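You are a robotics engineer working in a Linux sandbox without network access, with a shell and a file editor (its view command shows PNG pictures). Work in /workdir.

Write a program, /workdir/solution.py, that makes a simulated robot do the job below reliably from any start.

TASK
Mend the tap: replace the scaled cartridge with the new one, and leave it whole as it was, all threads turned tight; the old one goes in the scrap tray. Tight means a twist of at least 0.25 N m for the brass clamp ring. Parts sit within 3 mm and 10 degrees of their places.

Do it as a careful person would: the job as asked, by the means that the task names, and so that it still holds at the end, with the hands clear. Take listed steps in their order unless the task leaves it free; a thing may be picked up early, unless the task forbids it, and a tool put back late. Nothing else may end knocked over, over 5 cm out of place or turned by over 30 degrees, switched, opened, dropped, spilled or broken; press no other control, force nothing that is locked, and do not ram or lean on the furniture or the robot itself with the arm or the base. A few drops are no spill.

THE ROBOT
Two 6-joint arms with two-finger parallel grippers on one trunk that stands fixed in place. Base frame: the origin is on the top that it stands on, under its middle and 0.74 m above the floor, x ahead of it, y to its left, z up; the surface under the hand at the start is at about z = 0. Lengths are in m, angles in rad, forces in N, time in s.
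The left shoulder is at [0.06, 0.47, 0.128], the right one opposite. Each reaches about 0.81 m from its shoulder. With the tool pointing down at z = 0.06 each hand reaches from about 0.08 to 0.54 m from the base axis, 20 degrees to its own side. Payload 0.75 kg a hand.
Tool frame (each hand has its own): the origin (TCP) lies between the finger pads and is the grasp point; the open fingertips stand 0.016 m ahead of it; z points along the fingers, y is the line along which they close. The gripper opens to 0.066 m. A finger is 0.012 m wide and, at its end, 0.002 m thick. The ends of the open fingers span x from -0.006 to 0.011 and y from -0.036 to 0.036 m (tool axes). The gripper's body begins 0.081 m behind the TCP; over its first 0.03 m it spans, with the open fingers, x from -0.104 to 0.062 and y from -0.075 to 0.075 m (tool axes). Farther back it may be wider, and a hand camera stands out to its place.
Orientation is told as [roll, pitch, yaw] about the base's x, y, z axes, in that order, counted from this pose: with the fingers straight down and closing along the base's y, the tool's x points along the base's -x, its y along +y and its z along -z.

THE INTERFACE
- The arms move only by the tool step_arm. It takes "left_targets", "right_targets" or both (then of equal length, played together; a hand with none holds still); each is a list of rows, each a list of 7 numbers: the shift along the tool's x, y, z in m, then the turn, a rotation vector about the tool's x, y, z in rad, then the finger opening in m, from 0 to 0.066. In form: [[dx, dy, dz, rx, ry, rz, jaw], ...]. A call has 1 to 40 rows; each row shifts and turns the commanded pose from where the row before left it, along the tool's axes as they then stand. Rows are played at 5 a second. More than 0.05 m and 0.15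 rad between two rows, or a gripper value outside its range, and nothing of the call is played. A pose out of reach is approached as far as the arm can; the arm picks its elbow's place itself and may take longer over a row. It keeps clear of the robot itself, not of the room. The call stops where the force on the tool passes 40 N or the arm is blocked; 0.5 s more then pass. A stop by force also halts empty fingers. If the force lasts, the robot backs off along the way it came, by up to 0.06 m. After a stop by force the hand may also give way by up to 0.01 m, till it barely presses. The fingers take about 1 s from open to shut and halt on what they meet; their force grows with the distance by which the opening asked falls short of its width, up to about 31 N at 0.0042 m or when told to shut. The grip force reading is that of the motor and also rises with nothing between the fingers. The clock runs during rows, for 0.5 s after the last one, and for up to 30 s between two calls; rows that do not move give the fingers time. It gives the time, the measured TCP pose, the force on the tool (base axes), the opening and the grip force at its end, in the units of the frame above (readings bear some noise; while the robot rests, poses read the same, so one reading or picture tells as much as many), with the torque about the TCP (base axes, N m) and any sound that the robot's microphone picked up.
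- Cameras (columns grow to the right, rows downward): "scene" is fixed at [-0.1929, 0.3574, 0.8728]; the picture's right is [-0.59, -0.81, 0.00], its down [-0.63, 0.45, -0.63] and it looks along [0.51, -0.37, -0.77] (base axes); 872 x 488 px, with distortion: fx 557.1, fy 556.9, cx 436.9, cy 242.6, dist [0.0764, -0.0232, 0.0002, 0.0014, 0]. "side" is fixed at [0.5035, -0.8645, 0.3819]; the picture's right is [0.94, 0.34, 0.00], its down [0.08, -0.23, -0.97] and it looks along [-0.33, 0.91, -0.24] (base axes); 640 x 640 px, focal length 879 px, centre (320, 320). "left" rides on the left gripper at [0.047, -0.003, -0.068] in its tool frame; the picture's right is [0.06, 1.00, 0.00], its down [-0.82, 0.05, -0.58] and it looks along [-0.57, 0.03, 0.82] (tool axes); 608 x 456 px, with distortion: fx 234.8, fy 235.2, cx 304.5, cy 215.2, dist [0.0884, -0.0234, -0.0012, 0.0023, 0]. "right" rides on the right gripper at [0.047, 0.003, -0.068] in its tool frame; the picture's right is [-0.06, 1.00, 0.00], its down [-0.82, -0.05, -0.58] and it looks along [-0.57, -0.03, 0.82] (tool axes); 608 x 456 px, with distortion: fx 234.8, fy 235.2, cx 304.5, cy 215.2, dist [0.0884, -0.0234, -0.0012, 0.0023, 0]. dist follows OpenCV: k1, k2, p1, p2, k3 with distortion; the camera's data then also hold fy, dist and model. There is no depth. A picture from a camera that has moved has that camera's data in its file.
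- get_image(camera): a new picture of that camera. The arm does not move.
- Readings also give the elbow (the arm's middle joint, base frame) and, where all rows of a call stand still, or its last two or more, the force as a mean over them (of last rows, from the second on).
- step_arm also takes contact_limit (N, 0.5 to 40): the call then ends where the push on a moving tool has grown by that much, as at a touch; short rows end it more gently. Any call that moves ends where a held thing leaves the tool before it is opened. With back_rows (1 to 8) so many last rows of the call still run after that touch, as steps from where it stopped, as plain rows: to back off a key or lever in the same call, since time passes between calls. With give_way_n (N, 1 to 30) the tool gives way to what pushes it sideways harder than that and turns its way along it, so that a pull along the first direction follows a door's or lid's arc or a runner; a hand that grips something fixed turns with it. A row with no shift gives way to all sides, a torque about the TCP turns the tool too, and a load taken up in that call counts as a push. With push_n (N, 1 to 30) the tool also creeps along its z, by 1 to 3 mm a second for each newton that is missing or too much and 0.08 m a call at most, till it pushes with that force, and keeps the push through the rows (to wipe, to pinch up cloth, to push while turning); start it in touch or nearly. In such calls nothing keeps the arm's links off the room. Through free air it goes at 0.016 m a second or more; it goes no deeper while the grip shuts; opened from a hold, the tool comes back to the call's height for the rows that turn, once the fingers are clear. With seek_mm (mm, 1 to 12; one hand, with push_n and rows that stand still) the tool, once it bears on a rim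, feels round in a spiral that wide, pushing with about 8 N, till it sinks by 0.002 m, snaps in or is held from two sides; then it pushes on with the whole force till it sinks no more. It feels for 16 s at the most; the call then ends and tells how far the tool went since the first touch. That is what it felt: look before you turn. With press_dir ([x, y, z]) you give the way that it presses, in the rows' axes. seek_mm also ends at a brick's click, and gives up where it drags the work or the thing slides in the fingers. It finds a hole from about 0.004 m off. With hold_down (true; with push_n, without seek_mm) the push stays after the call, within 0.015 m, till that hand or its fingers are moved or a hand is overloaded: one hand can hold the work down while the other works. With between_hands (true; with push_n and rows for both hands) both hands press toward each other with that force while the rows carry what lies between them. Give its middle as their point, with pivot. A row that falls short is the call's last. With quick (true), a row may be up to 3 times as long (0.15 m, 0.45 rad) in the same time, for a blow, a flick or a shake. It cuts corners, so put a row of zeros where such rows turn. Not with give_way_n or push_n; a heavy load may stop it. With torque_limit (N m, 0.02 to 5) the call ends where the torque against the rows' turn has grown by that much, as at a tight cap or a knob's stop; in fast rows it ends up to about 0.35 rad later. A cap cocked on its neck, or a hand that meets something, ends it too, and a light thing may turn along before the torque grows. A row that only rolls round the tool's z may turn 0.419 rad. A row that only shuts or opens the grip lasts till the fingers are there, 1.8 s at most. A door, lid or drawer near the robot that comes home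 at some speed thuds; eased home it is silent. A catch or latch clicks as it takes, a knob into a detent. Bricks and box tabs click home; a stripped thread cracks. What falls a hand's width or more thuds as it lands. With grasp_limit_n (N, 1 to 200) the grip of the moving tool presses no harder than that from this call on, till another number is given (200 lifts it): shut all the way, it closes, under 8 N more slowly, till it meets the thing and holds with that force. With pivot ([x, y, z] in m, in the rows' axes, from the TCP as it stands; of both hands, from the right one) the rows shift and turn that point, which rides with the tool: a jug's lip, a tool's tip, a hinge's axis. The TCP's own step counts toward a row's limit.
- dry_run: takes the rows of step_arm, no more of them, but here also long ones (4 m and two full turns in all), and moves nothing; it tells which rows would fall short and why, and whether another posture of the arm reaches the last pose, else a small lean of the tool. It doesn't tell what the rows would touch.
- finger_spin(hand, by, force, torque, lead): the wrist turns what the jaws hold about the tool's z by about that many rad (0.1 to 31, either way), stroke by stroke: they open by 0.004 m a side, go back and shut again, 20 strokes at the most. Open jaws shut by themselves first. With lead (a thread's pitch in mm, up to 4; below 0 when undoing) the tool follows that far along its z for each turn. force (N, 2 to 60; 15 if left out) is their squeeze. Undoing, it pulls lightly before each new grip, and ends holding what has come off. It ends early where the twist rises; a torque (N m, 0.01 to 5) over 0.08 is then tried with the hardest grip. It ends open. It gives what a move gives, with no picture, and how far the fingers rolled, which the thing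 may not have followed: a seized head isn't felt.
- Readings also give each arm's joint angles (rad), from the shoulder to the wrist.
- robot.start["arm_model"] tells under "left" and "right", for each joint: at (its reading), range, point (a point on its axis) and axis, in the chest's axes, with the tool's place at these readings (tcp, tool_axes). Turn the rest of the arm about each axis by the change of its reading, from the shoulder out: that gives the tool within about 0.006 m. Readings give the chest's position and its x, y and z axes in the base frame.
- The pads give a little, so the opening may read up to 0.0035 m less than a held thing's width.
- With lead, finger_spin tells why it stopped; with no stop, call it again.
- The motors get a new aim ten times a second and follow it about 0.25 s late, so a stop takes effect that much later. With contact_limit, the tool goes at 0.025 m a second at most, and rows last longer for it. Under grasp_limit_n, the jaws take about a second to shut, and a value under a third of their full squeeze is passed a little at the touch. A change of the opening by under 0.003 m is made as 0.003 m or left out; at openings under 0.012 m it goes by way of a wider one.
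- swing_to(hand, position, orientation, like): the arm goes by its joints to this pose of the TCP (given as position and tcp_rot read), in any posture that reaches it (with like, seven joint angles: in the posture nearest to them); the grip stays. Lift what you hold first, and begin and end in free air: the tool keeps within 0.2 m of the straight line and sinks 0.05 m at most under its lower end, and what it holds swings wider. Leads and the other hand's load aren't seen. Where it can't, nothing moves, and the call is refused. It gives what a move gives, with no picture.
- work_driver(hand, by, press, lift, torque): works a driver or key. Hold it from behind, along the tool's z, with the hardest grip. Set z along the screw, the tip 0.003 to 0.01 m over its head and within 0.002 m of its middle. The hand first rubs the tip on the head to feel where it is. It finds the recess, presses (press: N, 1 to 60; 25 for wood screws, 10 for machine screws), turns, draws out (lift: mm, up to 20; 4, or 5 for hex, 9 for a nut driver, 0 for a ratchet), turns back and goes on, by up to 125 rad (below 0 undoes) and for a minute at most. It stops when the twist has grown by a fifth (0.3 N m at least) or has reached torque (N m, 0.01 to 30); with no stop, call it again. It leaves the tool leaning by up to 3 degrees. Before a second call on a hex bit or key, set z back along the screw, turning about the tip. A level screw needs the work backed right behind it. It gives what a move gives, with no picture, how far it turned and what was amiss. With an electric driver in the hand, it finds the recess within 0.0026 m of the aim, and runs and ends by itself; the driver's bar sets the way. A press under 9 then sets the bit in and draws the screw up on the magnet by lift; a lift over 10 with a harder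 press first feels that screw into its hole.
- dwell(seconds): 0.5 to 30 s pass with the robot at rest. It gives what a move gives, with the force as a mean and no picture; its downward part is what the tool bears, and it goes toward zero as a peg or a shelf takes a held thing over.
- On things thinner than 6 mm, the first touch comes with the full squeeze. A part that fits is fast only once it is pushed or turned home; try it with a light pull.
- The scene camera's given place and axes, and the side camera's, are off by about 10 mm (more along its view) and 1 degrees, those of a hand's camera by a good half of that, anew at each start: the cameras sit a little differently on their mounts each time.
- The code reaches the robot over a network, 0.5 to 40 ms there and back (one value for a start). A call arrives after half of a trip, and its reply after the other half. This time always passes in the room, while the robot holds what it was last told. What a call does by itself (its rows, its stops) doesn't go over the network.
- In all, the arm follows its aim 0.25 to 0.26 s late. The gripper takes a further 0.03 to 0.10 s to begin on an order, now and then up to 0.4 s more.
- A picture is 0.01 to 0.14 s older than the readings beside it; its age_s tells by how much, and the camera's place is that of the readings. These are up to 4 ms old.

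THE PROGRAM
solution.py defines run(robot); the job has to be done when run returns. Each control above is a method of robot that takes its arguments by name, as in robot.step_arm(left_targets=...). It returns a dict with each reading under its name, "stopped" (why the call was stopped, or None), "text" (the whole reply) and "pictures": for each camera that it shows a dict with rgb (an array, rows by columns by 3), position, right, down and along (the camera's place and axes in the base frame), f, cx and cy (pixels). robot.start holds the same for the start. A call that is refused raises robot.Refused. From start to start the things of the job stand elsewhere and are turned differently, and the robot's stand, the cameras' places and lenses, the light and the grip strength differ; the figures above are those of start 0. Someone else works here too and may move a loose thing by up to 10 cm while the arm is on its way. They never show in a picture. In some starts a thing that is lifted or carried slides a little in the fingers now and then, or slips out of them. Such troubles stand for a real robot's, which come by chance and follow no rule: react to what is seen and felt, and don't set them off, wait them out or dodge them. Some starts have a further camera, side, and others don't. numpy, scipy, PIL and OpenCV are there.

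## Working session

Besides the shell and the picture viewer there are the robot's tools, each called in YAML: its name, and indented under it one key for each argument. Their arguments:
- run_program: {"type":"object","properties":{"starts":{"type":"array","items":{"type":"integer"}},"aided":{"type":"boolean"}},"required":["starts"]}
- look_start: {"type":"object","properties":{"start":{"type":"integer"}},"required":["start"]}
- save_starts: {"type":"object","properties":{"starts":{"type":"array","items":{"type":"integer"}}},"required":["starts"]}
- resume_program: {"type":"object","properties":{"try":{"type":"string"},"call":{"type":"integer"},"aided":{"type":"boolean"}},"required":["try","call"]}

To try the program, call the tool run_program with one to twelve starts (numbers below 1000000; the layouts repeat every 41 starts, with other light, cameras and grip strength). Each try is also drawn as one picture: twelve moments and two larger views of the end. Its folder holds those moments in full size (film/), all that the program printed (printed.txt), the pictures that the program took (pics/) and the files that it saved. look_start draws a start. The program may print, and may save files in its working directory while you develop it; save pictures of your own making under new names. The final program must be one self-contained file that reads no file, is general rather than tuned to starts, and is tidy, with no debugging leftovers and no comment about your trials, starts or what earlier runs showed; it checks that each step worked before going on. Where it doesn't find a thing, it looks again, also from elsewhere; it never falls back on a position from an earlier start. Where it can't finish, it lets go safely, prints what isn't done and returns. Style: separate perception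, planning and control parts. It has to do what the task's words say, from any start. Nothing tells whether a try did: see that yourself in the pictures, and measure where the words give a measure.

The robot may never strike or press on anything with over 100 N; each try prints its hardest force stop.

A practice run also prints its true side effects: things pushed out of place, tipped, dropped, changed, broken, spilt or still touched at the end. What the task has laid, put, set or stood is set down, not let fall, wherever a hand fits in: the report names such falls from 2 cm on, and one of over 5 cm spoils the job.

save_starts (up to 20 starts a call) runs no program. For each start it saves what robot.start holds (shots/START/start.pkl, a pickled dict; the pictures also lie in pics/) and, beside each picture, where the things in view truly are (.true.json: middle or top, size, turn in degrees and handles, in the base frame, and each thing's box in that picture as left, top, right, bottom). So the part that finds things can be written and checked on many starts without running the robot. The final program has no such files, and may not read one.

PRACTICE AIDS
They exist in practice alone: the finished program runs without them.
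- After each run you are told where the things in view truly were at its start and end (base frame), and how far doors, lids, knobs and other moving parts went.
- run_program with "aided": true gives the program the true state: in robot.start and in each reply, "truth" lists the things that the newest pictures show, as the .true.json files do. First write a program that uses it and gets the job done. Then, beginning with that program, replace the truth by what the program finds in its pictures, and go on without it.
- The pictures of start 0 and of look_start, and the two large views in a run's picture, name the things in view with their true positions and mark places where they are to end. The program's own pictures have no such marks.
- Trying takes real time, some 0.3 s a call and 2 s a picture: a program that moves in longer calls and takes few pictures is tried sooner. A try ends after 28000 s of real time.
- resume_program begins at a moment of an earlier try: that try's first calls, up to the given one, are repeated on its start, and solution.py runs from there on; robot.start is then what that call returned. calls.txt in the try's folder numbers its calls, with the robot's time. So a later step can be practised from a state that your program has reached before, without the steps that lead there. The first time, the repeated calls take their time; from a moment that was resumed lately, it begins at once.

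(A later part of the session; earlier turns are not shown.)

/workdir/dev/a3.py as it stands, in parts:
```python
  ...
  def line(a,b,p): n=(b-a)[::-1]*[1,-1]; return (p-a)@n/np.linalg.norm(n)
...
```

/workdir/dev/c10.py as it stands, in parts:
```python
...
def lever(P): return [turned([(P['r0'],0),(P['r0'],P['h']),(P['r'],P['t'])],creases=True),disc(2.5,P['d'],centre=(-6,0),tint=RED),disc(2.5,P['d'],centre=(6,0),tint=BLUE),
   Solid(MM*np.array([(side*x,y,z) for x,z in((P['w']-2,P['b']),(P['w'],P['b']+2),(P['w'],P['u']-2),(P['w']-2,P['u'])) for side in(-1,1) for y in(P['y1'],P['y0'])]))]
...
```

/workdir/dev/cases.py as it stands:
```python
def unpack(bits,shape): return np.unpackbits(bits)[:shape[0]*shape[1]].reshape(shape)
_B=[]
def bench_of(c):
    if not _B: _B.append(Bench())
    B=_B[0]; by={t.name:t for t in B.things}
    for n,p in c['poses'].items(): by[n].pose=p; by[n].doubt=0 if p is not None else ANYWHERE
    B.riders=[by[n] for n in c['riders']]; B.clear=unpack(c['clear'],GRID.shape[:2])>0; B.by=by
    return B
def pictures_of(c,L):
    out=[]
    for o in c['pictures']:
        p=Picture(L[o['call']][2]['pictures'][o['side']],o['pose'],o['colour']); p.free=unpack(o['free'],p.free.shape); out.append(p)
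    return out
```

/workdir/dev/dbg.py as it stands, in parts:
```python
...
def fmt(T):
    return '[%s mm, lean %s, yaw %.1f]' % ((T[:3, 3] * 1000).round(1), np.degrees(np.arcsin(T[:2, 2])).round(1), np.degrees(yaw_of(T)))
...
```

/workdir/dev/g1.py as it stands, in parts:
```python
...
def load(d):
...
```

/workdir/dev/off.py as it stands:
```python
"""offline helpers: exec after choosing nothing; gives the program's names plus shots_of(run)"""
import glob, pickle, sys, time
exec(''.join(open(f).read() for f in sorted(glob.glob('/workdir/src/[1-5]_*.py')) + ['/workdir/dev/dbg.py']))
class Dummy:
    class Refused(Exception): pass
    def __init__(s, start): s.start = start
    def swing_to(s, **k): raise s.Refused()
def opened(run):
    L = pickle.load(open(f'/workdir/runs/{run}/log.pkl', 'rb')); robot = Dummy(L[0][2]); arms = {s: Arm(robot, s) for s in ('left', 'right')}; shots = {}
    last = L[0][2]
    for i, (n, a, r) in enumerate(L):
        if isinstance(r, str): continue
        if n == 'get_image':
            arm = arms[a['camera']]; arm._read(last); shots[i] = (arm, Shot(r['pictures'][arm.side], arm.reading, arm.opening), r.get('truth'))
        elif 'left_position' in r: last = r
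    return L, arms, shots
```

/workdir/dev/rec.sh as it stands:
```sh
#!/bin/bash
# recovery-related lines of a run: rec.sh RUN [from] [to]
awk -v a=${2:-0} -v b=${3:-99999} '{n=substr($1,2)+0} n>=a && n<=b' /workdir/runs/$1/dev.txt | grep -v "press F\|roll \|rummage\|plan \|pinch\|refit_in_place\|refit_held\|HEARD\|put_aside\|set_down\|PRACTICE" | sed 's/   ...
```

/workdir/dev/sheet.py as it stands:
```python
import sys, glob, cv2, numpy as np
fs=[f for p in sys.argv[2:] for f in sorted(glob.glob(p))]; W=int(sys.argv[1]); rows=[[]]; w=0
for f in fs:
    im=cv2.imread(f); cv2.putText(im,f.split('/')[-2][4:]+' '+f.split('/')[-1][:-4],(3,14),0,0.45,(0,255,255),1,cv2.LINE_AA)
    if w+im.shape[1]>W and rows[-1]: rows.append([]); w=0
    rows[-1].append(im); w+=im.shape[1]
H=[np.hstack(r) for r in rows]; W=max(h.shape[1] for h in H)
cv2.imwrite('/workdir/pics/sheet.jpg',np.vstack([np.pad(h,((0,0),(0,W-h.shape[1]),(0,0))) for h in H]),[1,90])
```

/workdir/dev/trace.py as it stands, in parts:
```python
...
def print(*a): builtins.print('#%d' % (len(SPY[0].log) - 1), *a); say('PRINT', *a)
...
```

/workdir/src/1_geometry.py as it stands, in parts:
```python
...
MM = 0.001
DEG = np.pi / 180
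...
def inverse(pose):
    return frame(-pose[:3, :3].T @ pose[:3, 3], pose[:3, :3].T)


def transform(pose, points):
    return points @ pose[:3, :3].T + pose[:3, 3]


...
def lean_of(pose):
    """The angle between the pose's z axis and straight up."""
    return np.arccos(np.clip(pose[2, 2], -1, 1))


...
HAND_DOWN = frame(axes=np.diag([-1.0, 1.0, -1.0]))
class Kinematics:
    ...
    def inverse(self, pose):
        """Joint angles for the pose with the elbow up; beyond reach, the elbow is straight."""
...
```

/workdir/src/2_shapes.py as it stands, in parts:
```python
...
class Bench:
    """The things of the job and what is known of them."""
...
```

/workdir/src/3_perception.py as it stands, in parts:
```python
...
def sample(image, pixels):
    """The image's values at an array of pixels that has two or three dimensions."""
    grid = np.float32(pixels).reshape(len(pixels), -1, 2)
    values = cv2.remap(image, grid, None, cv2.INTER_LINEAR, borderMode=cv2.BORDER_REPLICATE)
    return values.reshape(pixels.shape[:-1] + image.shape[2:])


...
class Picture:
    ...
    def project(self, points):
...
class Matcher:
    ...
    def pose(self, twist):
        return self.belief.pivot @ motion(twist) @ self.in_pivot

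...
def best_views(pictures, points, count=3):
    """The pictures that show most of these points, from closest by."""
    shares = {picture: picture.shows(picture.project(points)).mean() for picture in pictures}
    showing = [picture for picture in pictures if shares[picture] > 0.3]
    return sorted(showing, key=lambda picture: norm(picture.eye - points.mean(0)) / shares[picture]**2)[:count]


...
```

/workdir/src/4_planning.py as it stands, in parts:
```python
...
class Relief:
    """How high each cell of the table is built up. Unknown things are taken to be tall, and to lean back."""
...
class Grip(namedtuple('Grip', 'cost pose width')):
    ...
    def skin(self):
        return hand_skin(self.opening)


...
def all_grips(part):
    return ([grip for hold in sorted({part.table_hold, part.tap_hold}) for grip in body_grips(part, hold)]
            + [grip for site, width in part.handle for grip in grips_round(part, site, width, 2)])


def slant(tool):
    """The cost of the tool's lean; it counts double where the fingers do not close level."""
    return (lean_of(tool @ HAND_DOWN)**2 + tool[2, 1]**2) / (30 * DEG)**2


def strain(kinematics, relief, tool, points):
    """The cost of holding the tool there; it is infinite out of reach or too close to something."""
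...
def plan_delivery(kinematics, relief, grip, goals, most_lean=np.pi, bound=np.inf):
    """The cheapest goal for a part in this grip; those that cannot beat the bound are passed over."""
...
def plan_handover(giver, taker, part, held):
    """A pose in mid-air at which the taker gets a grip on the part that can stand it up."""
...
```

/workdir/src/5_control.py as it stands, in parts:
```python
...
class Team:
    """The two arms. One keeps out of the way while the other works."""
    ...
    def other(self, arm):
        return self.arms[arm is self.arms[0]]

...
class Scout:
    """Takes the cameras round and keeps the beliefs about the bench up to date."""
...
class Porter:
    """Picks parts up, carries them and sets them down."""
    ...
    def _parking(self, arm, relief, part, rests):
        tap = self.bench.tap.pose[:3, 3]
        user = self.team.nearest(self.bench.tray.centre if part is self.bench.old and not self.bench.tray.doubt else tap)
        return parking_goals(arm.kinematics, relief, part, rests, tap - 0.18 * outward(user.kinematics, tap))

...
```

run_program:
  starts: [1,2,5,7,10,11]
  aided: true

```text
start 1: the program ran to its end; ended at 1816 s after 884 calls; force stops 0; side effects: none; picture: runs/027_start1/film.png
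truly, at the start (base frame, m): spare basin tap middle [0.255, 0.03, 0.055], turned -47.0 degrees; new cartridge middle [0.302, 0.287, 0.042], turned 96.0 degrees; chrome dome middle [0.269, 0.043, 0.117], turned -47.0 degrees; chrome lever middle [0.24, 0.016, 0.15], turned -47.0 degrees; scrap top [0.287, -0.262, 0.004], turned -112.0 degrees; cartridge board middle [0.251, 0.252, 0.004], turned -116.0 degrees; scrap tray middle [0.287, -0.262, 0.018], turned -112.0 degrees; tap leaflet middle [0.528, 0.009, 0.133], turned -88.0 degrees
truly, at the end (base frame, m): spare basin tap middle [0.255, 0.03, 0.055], turned -47.0 degrees; new cartridge middle [0.271, 0.042, 0.118], turned -47.0 degrees; brass clamp ring middle [0.269, 0.043, 0.113], turned 102.0 degrees; chrome dome middle [0.269, 0.043, 0.117], turned -47.0 degrees; chrome lever middle [0.218, 0.086, 0.026], turned 118.0 degrees; scaled cartridge middle [0.286, -0.261, 0.038], turned -151.0 degrees; scrap top [0.287, -0.262, 0.004], turned -112.0 degrees; scrap tray middle [0.287, -0.262, 0.018], turned -112.0 degrees; cartridge board middle [0.251, 0.252, 0.004], turned -116.0 degrees; blue shorts middle [0.539, -0.349, 0.033], its own corners (two of the hem, then the upper outer ends) [[0.493, -0.339, 0.001], [0.502, -0.469, 0.001], [0.607, -0.467, 0.006], [0.632, -0.319, 0.002]], the middle of its top edge [0.559, -0.425, 0.001], 18% lying open
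truly, parts that move: iron heat dial turns from 0 (shut) to 270 (open) degrees: 0 at the start, 0 to 0 on the way, 0 at the end
#185 Trouble: the clamp ring slipped out of the fingers.
#278 Trouble: the scaled cartridge slipped out of the fingers.
#335 Trouble: the tap is not where it was.
#360 Trouble: the tap is not where it was.
#474 Trouble: the clamp ring slipped out of the fingers.
#708 Trouble: the lever slipped out of the fingers.
#751 Trouble: the lever cannot be gripped where it is.
#794 Trouble: the lever cannot be gripped where it is.
#837 Trouble: the lever cannot be gripped where it is.
#881 Trouble: the lever cannot be gripped where it is.
#884 Not done: fit the lever.

start 2: the program ran to its end; ended at 1621 s after 810 calls; force stops 0; side effects: tp dome on the floor; picture: runs/027_start2/film.png
truly, at the start (base frame, m): spare basin tap middle [0.191, 0.034, 0.055], turned -76.0 degrees; new cartridge middle [0.3, 0.222, 0.042], turned -152.0 degrees; chrome dome middle [0.21, 0.039, 0.117], turned -76.0 degrees; chrome lever middle [0.172, 0.029, 0.15], turned -76.0 degrees; scrap top [0.303, -0.281, 0.004], turned -118.0 degrees; cartridge board middle [0.296, 0.266, 0.004], turned -111.0 degrees; scrap tray middle [0.303, -0.281, 0.018], turned -118.0 degrees; tap leaflet middle [0.553, 0.013, 0.133], turned -83.0 degrees
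truly, at the end (base frame, m): spare basin tap middle [0.191, 0.035, 0.055], turned -75.0 degrees; new cartridge middle [0.211, 0.039, 0.118], turned -76.0 degrees; brass clamp ring middle [0.211, 0.04, 0.113], turned 112.0 degrees; chrome dome middle [-0.016, 0.837, -0.721], turned 162.0 degrees; chrome lever middle [0.183, 0.188, 0.009], turned 58.0 degrees; scaled cartridge middle [0.303, -0.281, 0.038], turned -94.0 degrees; scrap top [0.303, -0.281, 0.004], turned -118.0 degrees; tap leaflet middle [0.553, 0.013, 0.133], turned -83.0 degrees; scrap tray middle [0.303, -0.281, 0.018], turned -118.0 degrees; blue shorts middle [0.539, -0.399, 0.033], its own corners (two of the hem, then the upper outer ends) [[0.493, -0.389, 0.001], [0.502, -0.519, 0.001], [0.607, -0.517, 0.006], [0.632, -0.369, 0.002]], the middle of its top edge [0.559, -0.475, 0.001], 18% lying open; cartridge board middle [0.296, 0.266, 0.004], turned -111.0 degrees; iron heat dial middle [0.145, 0.784, 0.218], turned to 0.0 degrees (shut 0.0, open 270.0); iron middle [0.14, 0.77, 0.215], turned 70.0 degrees; folded red shorts middle [0.168, -0.058, -0.166], turned -89.0 degrees; folded green shorts middle [0.157, -0.063, -0.182], turned -91.0 degrees
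truly, parts that move: iron heat dial turns from 0 (shut) to 270 (open) degrees: 0 at the start, 0 to 0 on the way, 0 at the end
#134 Trouble: the dome slipped out of the fingers.
#304 Trouble: the scaled cartridge slipped out of the fingers.
#616 Trouble: the dome slipped out of the fingers.
lution.py", line 1969, in _slide_on
    arm = self.porter.fetch(part, body_grips(part, part.tap_hold), lambda: [Goal(0, bench.seat(part))], 22 * DEG)
  File "solution.py", line 1782, in fetch
    arm = self._take(part, grips, lambda arm, relief: self._delivering(arm, relief, goals(), most_lean))
  File "solution.py", line 1817, in _take
    self.scout.find(part)
    ~~~~~~~~~~~~~~~^^^^^^
  File "solution.py", line 2261, in find
    if 'not to be found' in str(t): raise RuntimeError(str(t))
                                    ^^^^^^^^^^^^^^^^^^^^^^^^^^
RuntimeError: the dome is not to be found

start 5: the program ran to its end; ended at 1249 s after 573 calls; force stops 0; side effects: none; picture: runs/027_start5/film.png
truly, at the start (base frame, m): spare basin tap middle [0.18, 0.009, 0.055], turned -91.0 degrees; new cartridge middle [0.148, 0.183, 0.018], turned -58.0 degrees; chrome dome middle [0.2, 0.008, 0.117], turned -91.0 degrees; chrome lever middle [0.16, 0.009, 0.15], turned -91.0 degrees; scrap top [0.241, -0.192, 0.004], turned -108.0 degrees; scrap tray middle [0.241, -0.192, 0.018], turned -108.0 degrees; cartridge board middle [0.272, 0.263, 0.004], turned -103.0 degrees; tap leaflet middle [0.527, 0.063, 0.133], turned -101.0 degrees; blue shorts middle [0.539, -0.349, 0.033], its own corners (two of the hem, then the upper outer ends) [[0.493, -0.339, 0.001], [0.502, -0.469, 0.001], [0.607, -0.467, 0.006], [0.632, -0.319, 0.002]], the middle of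 its top edge [0.559, -0.425, 0.001], 18% lying open
truly, at the end (base frame, m): spare basin tap middle [0.18, 0.009, 0.055], turned -91.0 degrees; new cartridge middle [0.155, 0.152, 0.016], turned -58.0 degrees; brass clamp ring middle [0.26, 0.146, 0.012], turned -31.0 degrees; chrome dome middle [0.077, 0.229, 0.019], turned -90.0 degrees; chrome lever middle [0.143, 0.107, 0.017], turned 94.0 degrees; scaled cartridge middle [0.243, -0.193, 0.038], turned -90.0 degrees; scrap top [0.241, -0.192, 0.004], turned -108.0 degrees; cartridge board middle [0.272, 0.263, 0.004], turned -103.0 degrees; scrap tray middle [0.241, -0.192, 0.018], turned -108.0 degrees; blue shorts middle [0.539, -0.349, 0.033], its own corners (two of the hem, then the upper outer ends) [[0.493, -0.339, 0.001], [0.502, -0.469, 0.001], [0.607, -0.467, 0.006], [0.632, -0.319, 0.002]], the middle of its top edge [0.559, -0.425, 0.001], 18% lying open; iron heat dial middle [0.145, 0.834, 0.218], turned to 0.0 degrees (shut 0.0, open 270.0)
truly, parts that move: iron heat dial turns from 0 (shut) to 270 (open) degrees: 0 at the start, 0 to 0 on the way, 0 at the end
#102 Trouble: the lever slipped out of the fingers.
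#180 Trouble: the dome slipped out of the fingers.
#372 Trouble: the new cartridge slipped out of the fingers.
#423 Trouble: the new cartridge cannot be gripped where it is.
#472 Trouble: the new cartridge cannot be gripped where it is.
#520 Trouble: the new cartridge cannot be gripped where it is.
#570 Trouble: the new cartridge cannot be gripped where it is.
#573 Not done: fit the new cartridge; screw the clamp ring tight; fit the dome; fit the lever.

start 7: the program ran to its end; ended at 1362 s after 775 calls; force stops 0; side effects: none; picture: runs/027_start7/film.png
truly, at the start (base frame, m): spare basin tap middle [0.2, 0.03, 0.055], turned -154.0 degrees; new cartridge middle [0.186, 0.257, 0.034], turned 25.0 degrees; chrome dome middle [0.209, 0.012, 0.117], turned -154.0 degrees; chrome lever middle [0.191, 0.048, 0.15], turned -154.0 degrees; scrap top [0.255, -0.211, 0.004], turned -63.0 degrees; scrap tray middle [0.255, -0.211, 0.018], turned -63.0 degrees; tap leaflet middle [0.54, 0.1, 0.133], turned -93.0 degrees; cartridge board middle [0.257, 0.389, 0.004], turned -65.0 degrees; blue shorts middle [0.539, -0.299, 0.033], its own corners (two of the hem, then the upper outer ends) [[0.493, -0.289, 0.001], [0.502, -0.419, 0.001], [0.607, -0.417, 0.006], [0.632, -0.269, 0.002]], the middle of its top edge [0.559, -0.375, 0.001], 18% lying open
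truly, at the end (base frame, m): spare basin tap middle [0.2, 0.029, 0.055], turned -154.0 degrees; new cartridge middle [0.207, 0.01, 0.118], turned -154.0 degrees; chrome dome middle [0.209, 0.011, 0.117], turned -154.0 degrees; chrome lever middle [0.189, 0.045, 0.15], turned -151.0 degrees; scaled cartridge middle [0.252, -0.23, 0.02], turned 150.0 degrees; scrap top [0.257, -0.217, 0.004], turned -65.0 degrees; cartridge board middle [0.257, 0.389, 0.004], turned -65.0 degrees; scrap tray middle [0.257, -0.217, 0.018], turned -65.0 degrees; blue shorts middle [0.539, -0.299, 0.033], its own corners (two of the hem, then the upper outer ends) [[0.493, -0.289, 0.001], [0.502, -0.419, 0.001], [0.607, -0.417, 0.006], [0.632, -0.269, 0.002]], the middle of its top edge [0.559, -0.375, 0.001], 18% lying open
#186 Trouble: the clamp ring slipped out of the fingers.
#294 Trouble: the scaled cartridge slipped out of the fingers.
#461 Trouble: the new cartridge slipped out of the fingers.
#775 The tap is mended.

start 10: the program ran to its end; ended at 1732 s after 844 calls; force stops 0; side effects: none; picture: runs/027_start10/film.png
truly, at the start (base frame, m): spare basin tap middle [0.189, 0.057, 0.055], turned -61.0 degrees; new cartridge middle [0.378, 0.311, 0.034], turned 14.0 degrees; chrome dome middle [0.207, 0.067, 0.117], turned -61.0 degrees; chrome lever middle [0.172, 0.048, 0.15], turned -61.0 degrees; scrap top [0.321, -0.229, 0.004], turned -74.0 degrees; scrap tray middle [0.321, -0.229, 0.018], turned -74.0 degrees; cartridge board middle [0.258, 0.378, 0.004], turned -73.0 degrees; tap leaflet middle [0.578, 0.043, 0.133], turned -91.0 degrees; blue shorts middle [0.539, -0.299, 0.033], its own corners (two of the hem, then the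 upper outer ends) [[0.493, -0.289, 0.001], [0.502, -0.419, 0.001], [0.607, -0.417, 0.006], [0.632, -0.269, 0.002]], the middle of its top edge [0.559, -0.375, 0.001], 18% lying open
truly, at the end (base frame, m): spare basin tap middle [0.189, 0.058, 0.055], turned -61.0 degrees; new cartridge middle [0.208, 0.065, 0.118], turned -60.0 degrees; brass clamp ring middle [0.207, 0.067, 0.113], turned 145.0 degrees; chrome dome middle [0.207, 0.067, 0.117], turned -116.0 degrees; chrome lever middle [0.145, 0.139, 0.022], turned 49.0 degrees; scaled cartridge middle [0.321, -0.229, 0.038], turned -1.0 degrees; scrap top [0.321, -0.229, 0.004], turned -74.0 degrees; cartridge board middle [0.258, 0.378, 0.004], turned -73.0 degrees; scrap tray middle [0.321, -0.229, 0.018], turned -74.0 degrees; blue shorts middle [0.539, -0.299, 0.033], its own corners (two of the hem, then the upper outer ends) [[0.493, -0.289, 0.001], [0.502, -0.419, 0.001], [0.607, -0.417, 0.006], [0.632, -0.269, 0.002]], the middle of its top edge [0.559, -0.375, 0.001], 18% lying open
#94 Trouble: the lever slipped out of the fingers.
#167 Trouble: the dome slipped out of the fingers.
#262 Trouble: the clamp ring slipped out of the fingers.
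#413 Trouble: the new cartridge slipped out of the fingers.
#679 Trouble: the lever is not where it was.
#712 Trouble: the lever is not where it was.
#742 Trouble: the lever cannot be gripped where it is.
#799 Trouble: the lever slipped out of the fingers.
#842 Trouble: the lever cannot be gripped where it is.
#844 Not done: fit the lever.

start 11: the program ran to its end; ended at 1232 s after 599 calls; force stops 3, the hardest at 40 N; side effects: none; picture: runs/027_start11/film.png
truly, at the start (base frame, m): spare basin tap middle [0.172, -0.063, 0.055], turned -98.0 degrees; new cartridge middle [0.127, 0.16, 0.034], turned -62.0 degrees; chrome dome middle [0.192, -0.066, 0.117], turned -98.0 degrees; chrome lever middle [0.152, -0.06, 0.15], turned -98.0 degrees; scrap top [0.237, -0.292, 0.004], turned -59.0 degrees; scrap tray middle [0.237, -0.292, 0.018], turned -59.0 degrees; cartridge board middle [0.317, 0.248, 0.004], turned -94.0 degrees; tap leaflet middle [0.529, -0.032, 0.133], turned -90.0 degrees; blue shorts middle [0.489, -0.399, 0.033], its own corners (two of the hem, then the upper outer ends) [[0.443, -0.389, 0.001], [0.452, -0.519, 0.001], [0.557, -0.517, 0.006], [0.582, -0.369, 0.002]], the middle of its top edge [0.509, -0.475, 0.001], 18% lying open; iron middle [0.09, 0.77, 0.215], turned 70.0 degrees
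truly, at the end (base frame, m): spare basin tap middle [0.172, -0.063, 0.055], turned -98.0 degrees; new cartridge middle [0.191, -0.067, 0.118], turned -98.0 degrees; brass clamp ring middle [0.215, -0.312, 0.029], turned 58.0 degrees; chrome dome middle [0.319, -0.181, 0.019], turned -114.0 degrees; chrome lever middle [0.077, -0.184, 0.009], turned -120.0 degrees; scaled cartridge middle [0.26, -0.339, 0.038], turned -91.0 degrees; scrap top [0.236, -0.291, 0.004], turned -59.0 degrees; scrap tray middle [0.236, -0.291, 0.018], turned -59.0 degrees; cartridge board middle [0.317, 0.248, 0.004], turned -94.0 degrees; blue shorts middle [0.489, -0.399, 0.033], its own corners (two of the hem, then the upper outer ends) [[0.443, -0.389, 0.001], [0.452, -0.519, 0.001], [0.557, -0.517, 0.006], [0.582, -0.369, 0.002]], the middle of its top edge [0.509, -0.475, 0.001], 18% lying open; iron middle [0.09, 0.77, 0.215], turned 70.0 degrees
truly, parts that move: iron heat dial turns from 0 (shut) to 270 (open) degrees: 0 at the start, 0 to 0 on the way, 0 at the end
#123 Trouble: the dome slipped out of the fingers.
#326 Trouble: the new cartridge slipped out of the fingers.
#427 Trouble: the clamp ring slipped out of the fingers.
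#470 Trouble: the clamp ring cannot be gripped where it is.
#513 Trouble: the clamp ring cannot be gripped where it is.
#555 Trouble: the clamp ring cannot be gripped where it is.
#597 Trouble: the clamp ring cannot be gripped where it is.
#599 Not done: screw the clamp ring tight; fit the dome; fit the lever.
```

```bash
cd /workdir; for s in 1 5 10 11; do ls runs/027_start$s/*study*.jpg | tail -1; done; python dev/sheet.py 1440 $(for s in 1 5 10 11; do ls runs/027_start$s/*study*.jpg | tail -1; done); grep -h BREAKAWAY runs/027_*/dev.txt | cut -c1-420; grep -h "FALL" runs/027_*/dev.txt | cut -c1-150
```

```text
runs/027_start1/881_study_lever.jpg
runs/027_start5/570_study_new_cartridge.jpg
runs/027_start10/842_study_lever.jpg
runs/027_start11/597_study_clamp_ring.jpg
#634  BREAKAWAY [(0.1, -0.34), (1.6, -0.44), (3.3, -0.36), (5.5, -0.23), (6.8, -0.19), (8.9, -0.12), (10.3, -0.12), (11.6, -0.09), (13.4, -0.07), (14.6, -0.11), (16.2, -0.08), (18.0, -0.12), (19.2, -0.11), (21.0, -0.14), (22.1, -0.07), (23.9, -0.08), (25.2, -0.11), (26.8, -0.14), (28.4, -0.08), (29.7, -0.06), (31.6, -0.08), (32.7, -0.12), (34.4, -0.11), (35.9, -0.1)]
#606  BREAKAWAY [(-0.1, -0.32), (0.6, -0.6), (2.0, -0.53), (3.6, -0.55), (5.4, -0.43), (7.8, -0.21), (9.2, -0.25), (10.6, -0.27), (12.1, -0.21), (13.4, -0.29), (14.5, -0.45), (15.5, -0.56), (16.8, -0.65), (18.6, -0.53), (20.7, -0.43), (22.5, -0.33), (24.6, -0.21), (26.0, -0.14), (27.9, -0.1), (29.3, -0.12), (30.7, -0.11), (32.2, -0.1), (33.5, -0.12), (35.3, -0.09)]
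#570  BREAKAWAY [(0.1, -0.35), (1.3, -0.4), (2.7, -0.39), (4.7, -0.24), (6.7, -0.16), (8.3, -0.11), (9.7, -0.11), (11.4, -0.11), (12.8, -0.08), (14.7, -0.08), (15.7, -0.13), (17.3, -0.13), (18.9, -0.08), (20.5, -0.08), (22.0, -0.06), (23.5, -0.08), (24.9, -0.11), (26.5, -0.03), (28.0, -0.04), (29.7, -0.08), (31.0, -0.07), (32.7, -0.09), (34.0, -0.09), (35.3, -0.06)]
#674  BREAKAWAY [(0.8, -0.18), (2.4, -0.2), (3.5, -0.36), (4.7, -0.46), (5.5, -0.51), (7.6, -0.41), (9.5, -0.34), (11.0, -0.36), (13.6, -0.14), (14.9, -0.06), (16.3, -0.07), (18.1, -0.07), (19.6, -0.07), (20.7, -0.09), (22.2, -0.18), (23.8, -0.08), (25.6, -0.09), (27.0, -0.08), (28.6, -0.11), (30.1, -0.09), (31.3, -0.08), (33.1, -0.07), (34.5, -0.12), (35.8, -0.08)]
#185    FALL clamp ring from [0.328 0.193 0.052] in tap [[-65.8 143.8 -60.4] mm, lean [ 0.2 -0. ], yaw -72.2]
#278   FALL scaled cartridge from [0.275 0.008 0.14 ] in tap [[ 30.  -19.9  38.3] mm, lean [-0.3 -0.4], yaw 6.6]
#474    FALL clamp ring from [0.336 0.08  0.152] in tap [[22.2 72.7 39.6] mm, lean [ 1.1 -0. ], yaw 22.8]
#708    FALL lever from [0.199 0.075 0.164] in tap [[-67.6 -29.6  15.2] mm, lean [ 2.  -4.9], yaw 7.8]
#94     FALL lever from [0.154 0.209 0.105] in tap [[-149.6   20.6  -44.8] mm, lean [ 4.3 -7.4], yaw 27.6]
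#167       FALL dome from [0.145 0.236 0.019] in tap [[-175.9   25.6  -98. ] mm, lean [-0.5 -0.1], yaw 1.5]
#262    FALL clamp ring from [0.209 0.078 0.183] in tap [[-9.   5.  70.9] mm, lean [0.5 0.2], yaw -9.9]
#413    FALL new cartridge from [0.351 0.268 0.037] in tap [[-103.6  222.3  -65.8] mm, lean [-0.3 -0. ], yaw 60.8]
#799      FALL lever from [0.161 0.142 0.162] in tap [[-93.1 -15.7  23.7] mm, lean [37.4 52.3], yaw 39.6]
#123     FALL dome from [ 0.195 -0.062  0.188] in tap [[-2.6  1.3 70.1] mm, lean [-0.3 -0.3], yaw -0.4]
#326    FALL new cartridge from [0.14  0.107 0.048] in tap [[-162.9  -74.3  -54.6] mm, lean [-2.6 -0.8], yaw 28.5]
#427    FALL clamp ring from [ 0.21  -0.198  0.099] in tap [[130.7  34.6 -14.6] mm, lean [ 0.1 -0.1], yaw -78.9]
#134     FALL dome from [0.196 0.053 0.189] in tap [[-23.  -10.2  72.6] mm, lean [-0.1 -0.1], yaw -1.2]
#304   FALL scaled cartridge from [ 0.288 -0.142  0.058] in tap [[192.8  31.2 -44.3] mm, lean [-0.  -0.2], yaw -4.8]
#616    FALL dome from [0.136 0.15  0.118] in tap [[-130.8  -44.8    0.1] mm, lean [ 0.7 -0.1], yaw -6.5]
#102     FALL lever from [0.111 0.175 0.081] in tap [[-163.   -99.9  -68.2] mm, lean [ 7.3 -0.1], yaw 70.3]
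#180       FALL dome from [0.08  0.228 0.017] in tap [[-214.9 -129.8 -101.2] mm, lean [-0.1 -0.4], yaw 0.7]
#372      FALL new cartridge from [0.168 0.173 0.12 ] in tap [[-173.   -26.2   35.9] mm, lean [ 37.5 -52.2], yaw 56.3]
#186    FALL clamp ring from [0.201 0.014 0.169] in tap [[ 3.   0.7 56. ] mm, lean [ 0.1 -0.5], yaw 0.4]
#294    FALL scaled cartridge from [ 0.25  -0.208  0.047] in tap [[ 55.6 220.6 -53.7] mm, lean [0.3 0.1], yaw -26.1]
#461    FALL new cartridge from [0.149 0.323 0.104] in tap [[ -85.7 -299.6    1. ] mm, lean [0.7 0. ], yaw 173.2]
```

View /workdir/pics/sheet.jpg

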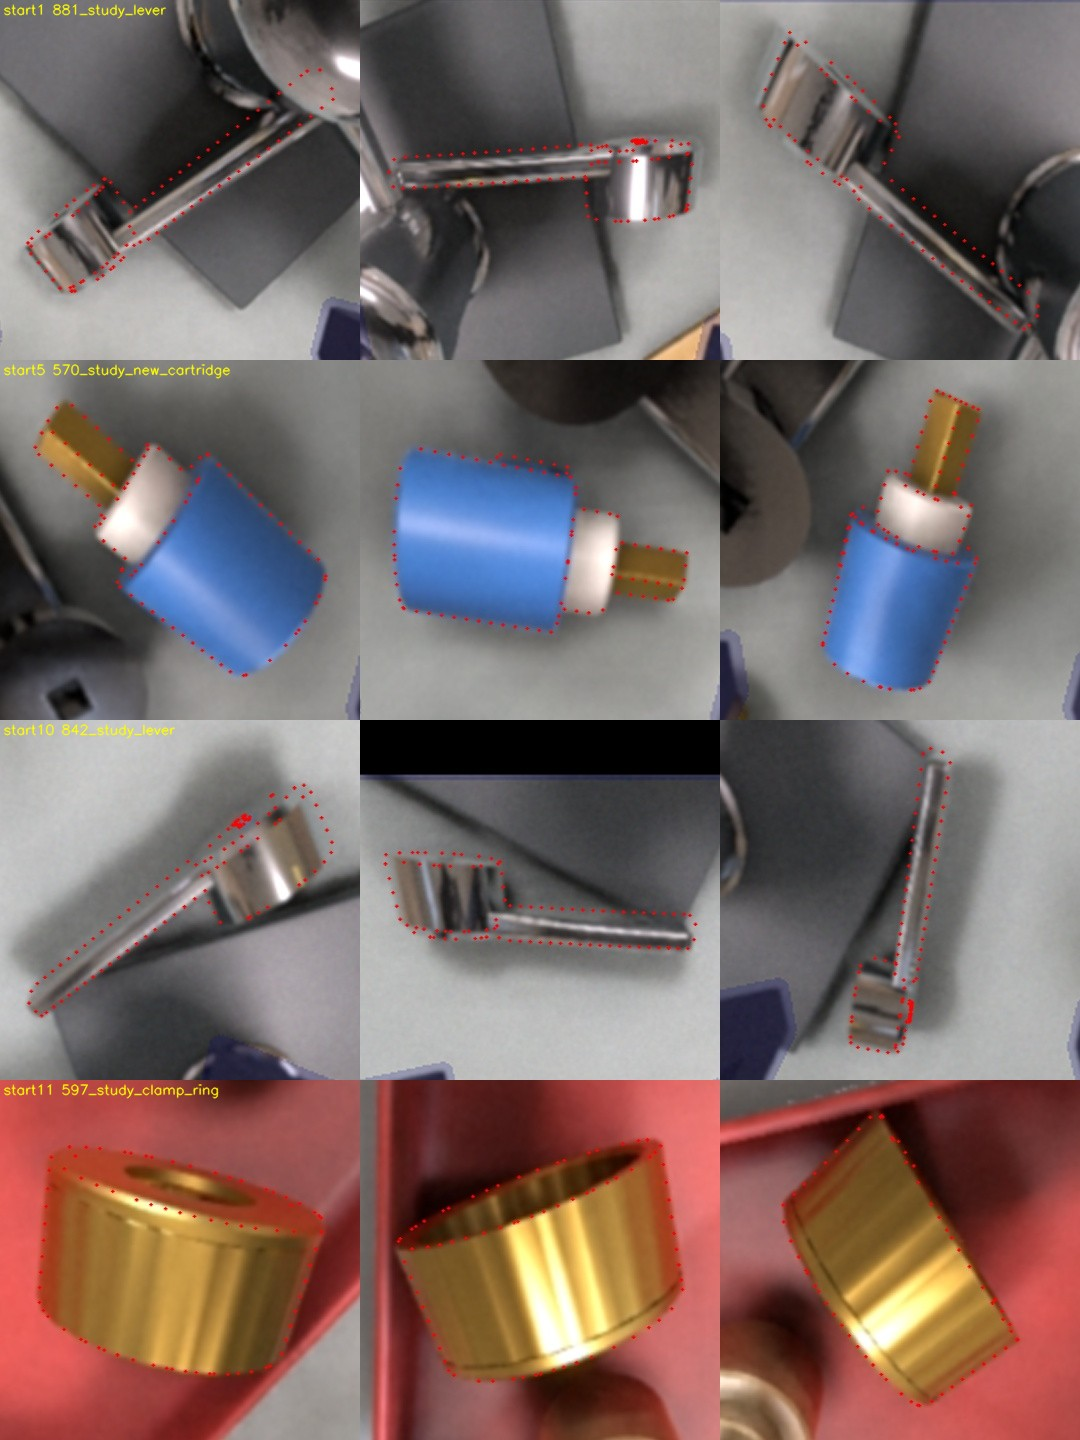

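```bash
cd /workdir && for r in runs/02[4-7]_*; do awk -v r=$r '/PRACTICE DROP/{p=1} /pinch/{t=$1} /FALL/{ if(!p) print r, "pinch@"t, $0; p=0}' $r/dev.txt; done | sed 's/  */ /g' | cut -c6-170
cat > dev/m1.py <<'EOF'
exec(open('/workdir/dev/off.py').read()); exec(open('/workdir/dev/cases.py').read())
def state(run, call=None):
    L=pickle.load(open(f'/workdir/runs/{run}/log.pkl','rb')); st=L[0][2]; del L
    C=[c for c in pickle.load(open(f'/workdir/runs/{run}/cases.pkl','rb')) if c['kind']=='study' and (call is None or c['call']<=call)]; c=C[-1]
    B=bench_of(c); part=B.by[c['thing']]; part.pose=c['pose']; team=Team(Dummy(st),B)
    return B,part,team
if __name__=='__main__':
  for run in sys.argv[1:]:
    B,part,team=state(run); relief=Relief(B,part); P=Porter(Scout(team)); print(run,part.name,fmt(part.pose))
    for arm in team.arms:
        k=arm.kinematics; ok=[g for g in all_grips(part) if slant(part.pose@g.pose)<12 and strain(k,relief,part.pose@g.pose,g.skin)<np.inf]
        print(' ',arm.side,len(ok),'of',len(all_grips(part)))
        goals=P._parking(arm,relief,part,part.rests[:1])
        for g in sorted(ok,key=lambda g:g.cost+slant(part.pose@g.pose))[:8]:
            print('    w %.0f cost %.1f slant %.1f lean %.0f standing lean %.0f'%(g.width*1000,g.cost,slant(part.pose@g.pose),np.degrees(lean_of(part.pose@g.pose@HAND_DOWN)),np.degrees(lean_of(g.pose@HAND_DOWN))),'stand %.1f'%plan_delivery(k,relief,g,goals,50*DEG).cost,'handover %.1f'%plan_handover(k,team.other(arm).kinematics,part,g).cost)
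EOF
python dev/m1.py 027_start1 027_start5 027_start10 027_start11
```

```text
024_start0 pinch@#83 #92 FALL lever from [0.196 0.151 0.178] in tap [[-55.9 -33.5 27.9] mm, lean [ 3.8 -3.1], yaw 20.5]
024_start0 pinch@#511 #525 FALL clamp ring from [0.312 0.547 0.104] in tap [[-397.9 191.5 -7.9] mm, lean [ 0.5 -0.4], yaw 73.3]
024_start16 pinch@#495 #507 FALL clamp ring from [0.248 0.103 0.184] in tap [[-32.3 -31.7 71.3] mm, lean [10.9 8.1], yaw -3.6]
025_start0 pinch@#201 #213 FALL scaled cartridge from [ 0.256 -0.082 0.141] in tap [[188.4 -38.3 40.9] mm, lean [-11.1 -1.4], yaw -11.0]
025_start16 pinch@#207 #220 FALL scaled cartridge from [0.27 0.072 0.143] in tap [[-6.5 1.8 41.1] mm, lean [ 3.5 -0.8], yaw 0.4]
027_start1 lever [[209.8 125.9  21.5] mm, lean [-60.5 -29.5], yaw 26.0]
  left 0 of 472
  right 0 of 472
027_start5 new cartridge [[188.3 173.3  16.7] mm, lean [-57.4 -32.6], yaw -96.7]
  left 0 of 1728
  right 0 of 1728
027_start10 lever [[181.  162.2  21.3] mm, lean [-49.6  40.2], yaw -43.1]
  left 0 of 472
  right 0 of 472
027_start11 clamp ring [[ 227.6 -316.8   29.1] mm, lean [-58.6  31.4], yaw -15.4]
  left 0 of 864
  right 0 of 864
```

```bash
cd /workdir && dev/rec.sh 027_start10 640 850 | cut -c1-170; echo; dev/rec.sh 027_start1 300 375 | cut -c1-170; grep -h "refit_in_place tap" runs/027_start1/dev.txt | awk '{print $1,$4}' | tr '\n' ' '
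```

```text
#665 _leave_on_tap left t=1223
#670 fit lever t=1228
#670 _slide_on lever t=1228
#670 park lever t=1228
#679 PRINT Trouble: the lever is not where it was.
#680 fit lever t=1244
#680 _slide_on lever t=1244
#680 _study tap t=1244
#692 study tap 0.56 moved [ 0.3 0. -0.2] yaw -0.1 tilt 0.1 lean 0.1 yaw -61.3 | true@692 [0.189, 0.058, 0.055] d=[ 1 2 -1] yaw -61.0 tilt 0
#692 _study lever t=1264
#708 locate lever 0.31 moved [-0.9 1.7 -1. ] yaw 1.5 tilt 1.0 lean 98.0 yaw -102.2 | true@708 [0.16, 0.13, 0.027] d=[1 6 2] yaw -17.0 tilt 90
#708 study lever 0.32 moved [-1.2 0.8 -0.2] yaw 2.9 tilt 1.3 lean 96.7 yaw -101.3 | true@708 [0.16, 0.13, 0.027] d=[1 5 2] yaw -17.0 tilt 90
#708 park lever t=1293
#712 PRINT Trouble: the lever is not where it was.
#713 fit lever t=1333
#713 _slide_on lever t=1333
#713 _study tap t=1333
#726 study tap 0.56 moved [-0.1 -0. 0.2] yaw 0.0 tilt 0.0 lean 0.1 yaw -61.2 | true@726 [0.189, 0.058, 0.055] d=[1 2 0] yaw -61.0 tilt 0
#726 _study lever t=1359
#742 locate lever 0.27 moved [-10.4 4.4 -1.7] yaw 0.1 tilt 4.5 lean 100.3 yaw -98.0 | true@742 [0.16, 0.13, 0.027] d=[-9 8 0] yaw -17.0 tilt 90
#742 study lever 0.27 moved [-6.9 3.7 -2.2] yaw 3.0 tilt 3.7 lean 99.1 yaw -95.2 | true@742 [0.16, 0.13, 0.027] d=[-6 7 -2] yaw -17.0 tilt 90
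#742 park lever t=1388
#742 PRINT Trouble: the lever cannot be gripped where it is.
#742 fit lever t=1388
#742 _slide_on lever t=1388
#742 _study tap t=1388
#755 study tap 0.55 moved [-0.1 0.1 -0.2] yaw -0.0 tilt 0.1 lean 0.2 yaw -61.2 | true@755 [0.189, 0.058, 0.055] d=[ 1 2 -1] yaw -61.0 tilt 0
#755 _search lever 0.14 . t=1443
#768 locate lever 0.34 moved [ 4.3 -1.7 3.1] yaw -5.0 tilt 2.6 lean 99.6 yaw -103.3 | true@768 [0.16, 0.13, 0.027] d=[-1 7 4] yaw -17.0 tilt 90
#768 _study lever t=1470
#781 locate lever 0.29 moved [ 2.4 -3. 1.4] yaw 6.8 tilt 5.1 lean 94.7 yaw -95.2 | true@781 [0.16, 0.13, 0.027] d=[2 3 1] yaw -17.0 tilt 90
#781 study lever 0.29 moved [ 2.9 -1.6 -0.4] yaw 5.9 tilt 2.3 lean 98.4 yaw -95.0 | true@781 [0.16, 0.13, 0.027] d=[2 4 0] yaw -17.0 tilt 90
#781 park lever t=1526
#796 _hand_over left t=1580
#799 FALL lever from [0.161 0.142 0.162] in tap [[-93.1 -15.7 23.7] mm, lean [37.4 52.3], yaw 39.6]
#799 PRINT Trouble: the lever slipped out of the fingers.
#802 fit lever t=1595
#802 _slide_on lever t=1595
#802 _study tap t=1595
#813 study tap 0.52 moved [-0. -0. 0.1] yaw 0.0 tilt 0.0 lean 0.1 yaw -61.2 | true@813 [0.189, 0.058, 0.055] d=[1 2 0] yaw -61.0 tilt 0
#813 _search lever 0.14 . t=1612
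#827 locate lever 0.25 moved [-20.5 24. 15.9] yaw -37.4 tilt 101.1 lean 108.1 yaw -27.2 | true@827 [0.145, 0.139, 0.022] d=[-31 -1 0] yaw 49.0 tilt 90
#827 _study lever t=1641
#842 locate lever 0.30 moved [ 31.8 4.4 -10.8] yaw -18.2 tilt 160.4 lean 91.6 yaw -43.0 | true@842 [0.145, 0.139, 0.022] d=[ 1 1 -4] yaw 49.0 tilt 90
#842 study lever 0.30 moved [ 32. 4. -10.4] yaw -16.5 tilt 158.4 lean 93.5 yaw -43.1 | true@842 [0.145, 0.139, 0.022] d=[ 1 1 -3] yaw 49.0 tilt 90
#842 park lever t=1700
#842 PRINT Trouble: the lever cannot be gripped where it is.
#844 PRINT Not done: fit the lever.

#312 locate scaled cartridge 0.52 moved [ -8.7 39.7 105. ] yaw -53.9 tilt 6.4 lean 6.4 yaw -53.9 | true@194 [0.271, 0.042, 0.118] d=[-5 6 21] yaw -47.0 tilt 0
#312 _study scaled cartridge t=570
#325 locate scaled cartridge 0.54 moved [ 0.2 0.2 -0.3] yaw -8.7 tilt 0.6 lean 6.9 yaw -62.5 | true@194 [0.271, 0.042, 0.118] d=[-5 6 21] yaw -47.0 tilt 0
#325 study scaled cartridge 0.53 moved [ 0.2 0.2 -0.4] yaw -8.9 tilt 0.6 lean 6.9 yaw -62.7 | true@194 [0.271, 0.042, 0.118] d=[-6 6 21] yaw -47.0 tilt 0
#335 PRINT Trouble: the tap is not where it was.
#336 scrap scaled cartridge t=644
#336 _study tap t=644
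#352 study tap 0.40 moved [ 0.9 2. -0.3] yaw -0.6 tilt 0.4 lean 0.5 yaw -46.7 | true@194 [0.255, 0.03, 0.055] d=[-3 3 0] yaw -47.0 tilt 0
#360 PRINT Trouble: the tap is not where it was.
#361 scrap scaled cartridge t=697
#361 _study tap t=697
#77 0.64 #82 0.61 #114 0.66 #119 0.58 #144 0.63 #150 0.61 #200 0.54 #251 0.43 #257 0.37 #297 0.52 #331 0.29 #335 0.23 #352 0.40 #358 0.29 #360 0.21 #376 0.42 #382 0.32 #388 0.26 #434 0.61 #461 0.60 #491 0.60 #533 0.63 #549 0.63 #552 0.66 #555 0.58 #605 0.63 #608 0.60 #640 0.63 #643 0.56 #672 0.69 #696 0.64 #723 0.67 #764 0.68 #807 0.68 #851 0.70 
```

```bash
cd /workdir && cat > dev/m2.py <<'EOF'
exec(open('/workdir/dev/off.py').read()); exec(open('/workdir/dev/cases.py').read())
out=[]
for run in sys.argv[1:]:
    L=pickle.load(open(f'/workdir/runs/{run}/log.pkl','rb'))
    for c in pickle.load(open(f'/workdir/runs/{run}/cases.pkl','rb')):
        if c['kind']=='study' and c['thing']=='lever' and c['score']>0.25:
            c['data']={o['call']:(0,0,{'pictures':{o['side']:L[o['call']][2]['pictures'][o['side']]}}) for o in c['pictures']}; c['run']=run; t=c['truth']['chrome lever']; c['true']=t; del c['truth']
            out.append(c); print(len(out)-1,run,c['call'],'%.2f'%c['score'],t['tilt'],t['size'],len(c['pictures']))
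    del L
pickle.dump(out,open('/workdir/cal/lever_studies.pkl','wb'))
EOF
python dev/m2.py 027_start1 027_start10 027_start5 026_start1 026_start4 026_start5
cat > /tmp/d.py <<'EOF'
exec(open('/workdir/dev/off.py').read()); exec(open('/workdir/dev/cases.py').read())
C=pickle.load(open('/workdir/cal/lever_studies.pkl','rb'))
rows=[]
for c in [x for x in C if x['call'] in (842,881)]:
    P=pictures_of(c,c['data']); ims=[]
    # rectified onto the lever's plane of symmetry-parallel at x=+-9
    for p in best_views(P,transform(c['pose'],Bench().lever.skin[::9]),2):
        sx=np.sign(transform(inverse(c['pose']),p.eye)[0]); ys,zs=np.meshgrid(np.arange(-112,28,0.125),np.arange(38,-8,-0.125))
        g=np.stack([np.full_like(ys,sx*9),ys,zs],-1)*MM; im=np.clip(sample(p.colours,p.project(transform(c['pose'],g)))*200,0,255).astype(np.uint8)[...,::-1].copy()
        for z in range(-5,38,5): cv2.line(im,(0,int((38-z)*8)),(1119,int((38-z)*8)),(0,255,0) if z%10==0 else (0,160,0),1) if z in (0,15,25) else None
        for y in range(-110,28,10): cv2.line(im,(int((y+112)*8),0),(int((y+112)*8),12),(0,0,255),1)
        rows.append(im); print(transform(inverse(c['pose']),p.eye).round(3))
cv2.imwrite('/workdir/pics/sheet.jpg',np.vstack(rows))
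EOF
python /tmp/d.py
```

```text
0 027_start1 751 0.34 90 [0.042, 0.121, 0.024] 5
1 027_start1 794 0.35 90 [0.042, 0.121, 0.024] 5
2 027_start1 837 0.34 90 [0.042, 0.121, 0.024] 5
3 027_start1 881 0.35 90 [0.042, 0.121, 0.024] 5
4 027_start10 140 0.30 90 [0.042, 0.121, 0.024] 5
5 027_start10 708 0.32 90 [0.042, 0.121, 0.024] 5
6 027_start10 742 0.27 90 [0.042, 0.121, 0.024] 5
7 027_start10 781 0.29 90 [0.042, 0.121, 0.024] 5
8 027_start10 842 0.30 90 [0.042, 0.121, 0.024] 5
9 027_start5 149 0.51 160 [0.042, 0.121, 0.024] 5
10 026_start1 123 0.50 0 [0.042, 0.121, 0.024] 3
11 026_start4 122 0.48 10 [0.042, 0.121, 0.024] 3
[ 0.201 -0.044 -0.019]
[ 0.229 -0.023  0.039]
[ 0.205 -0.019  0.05 ]
[ 0.207 -0.061 -0.02 ]
```

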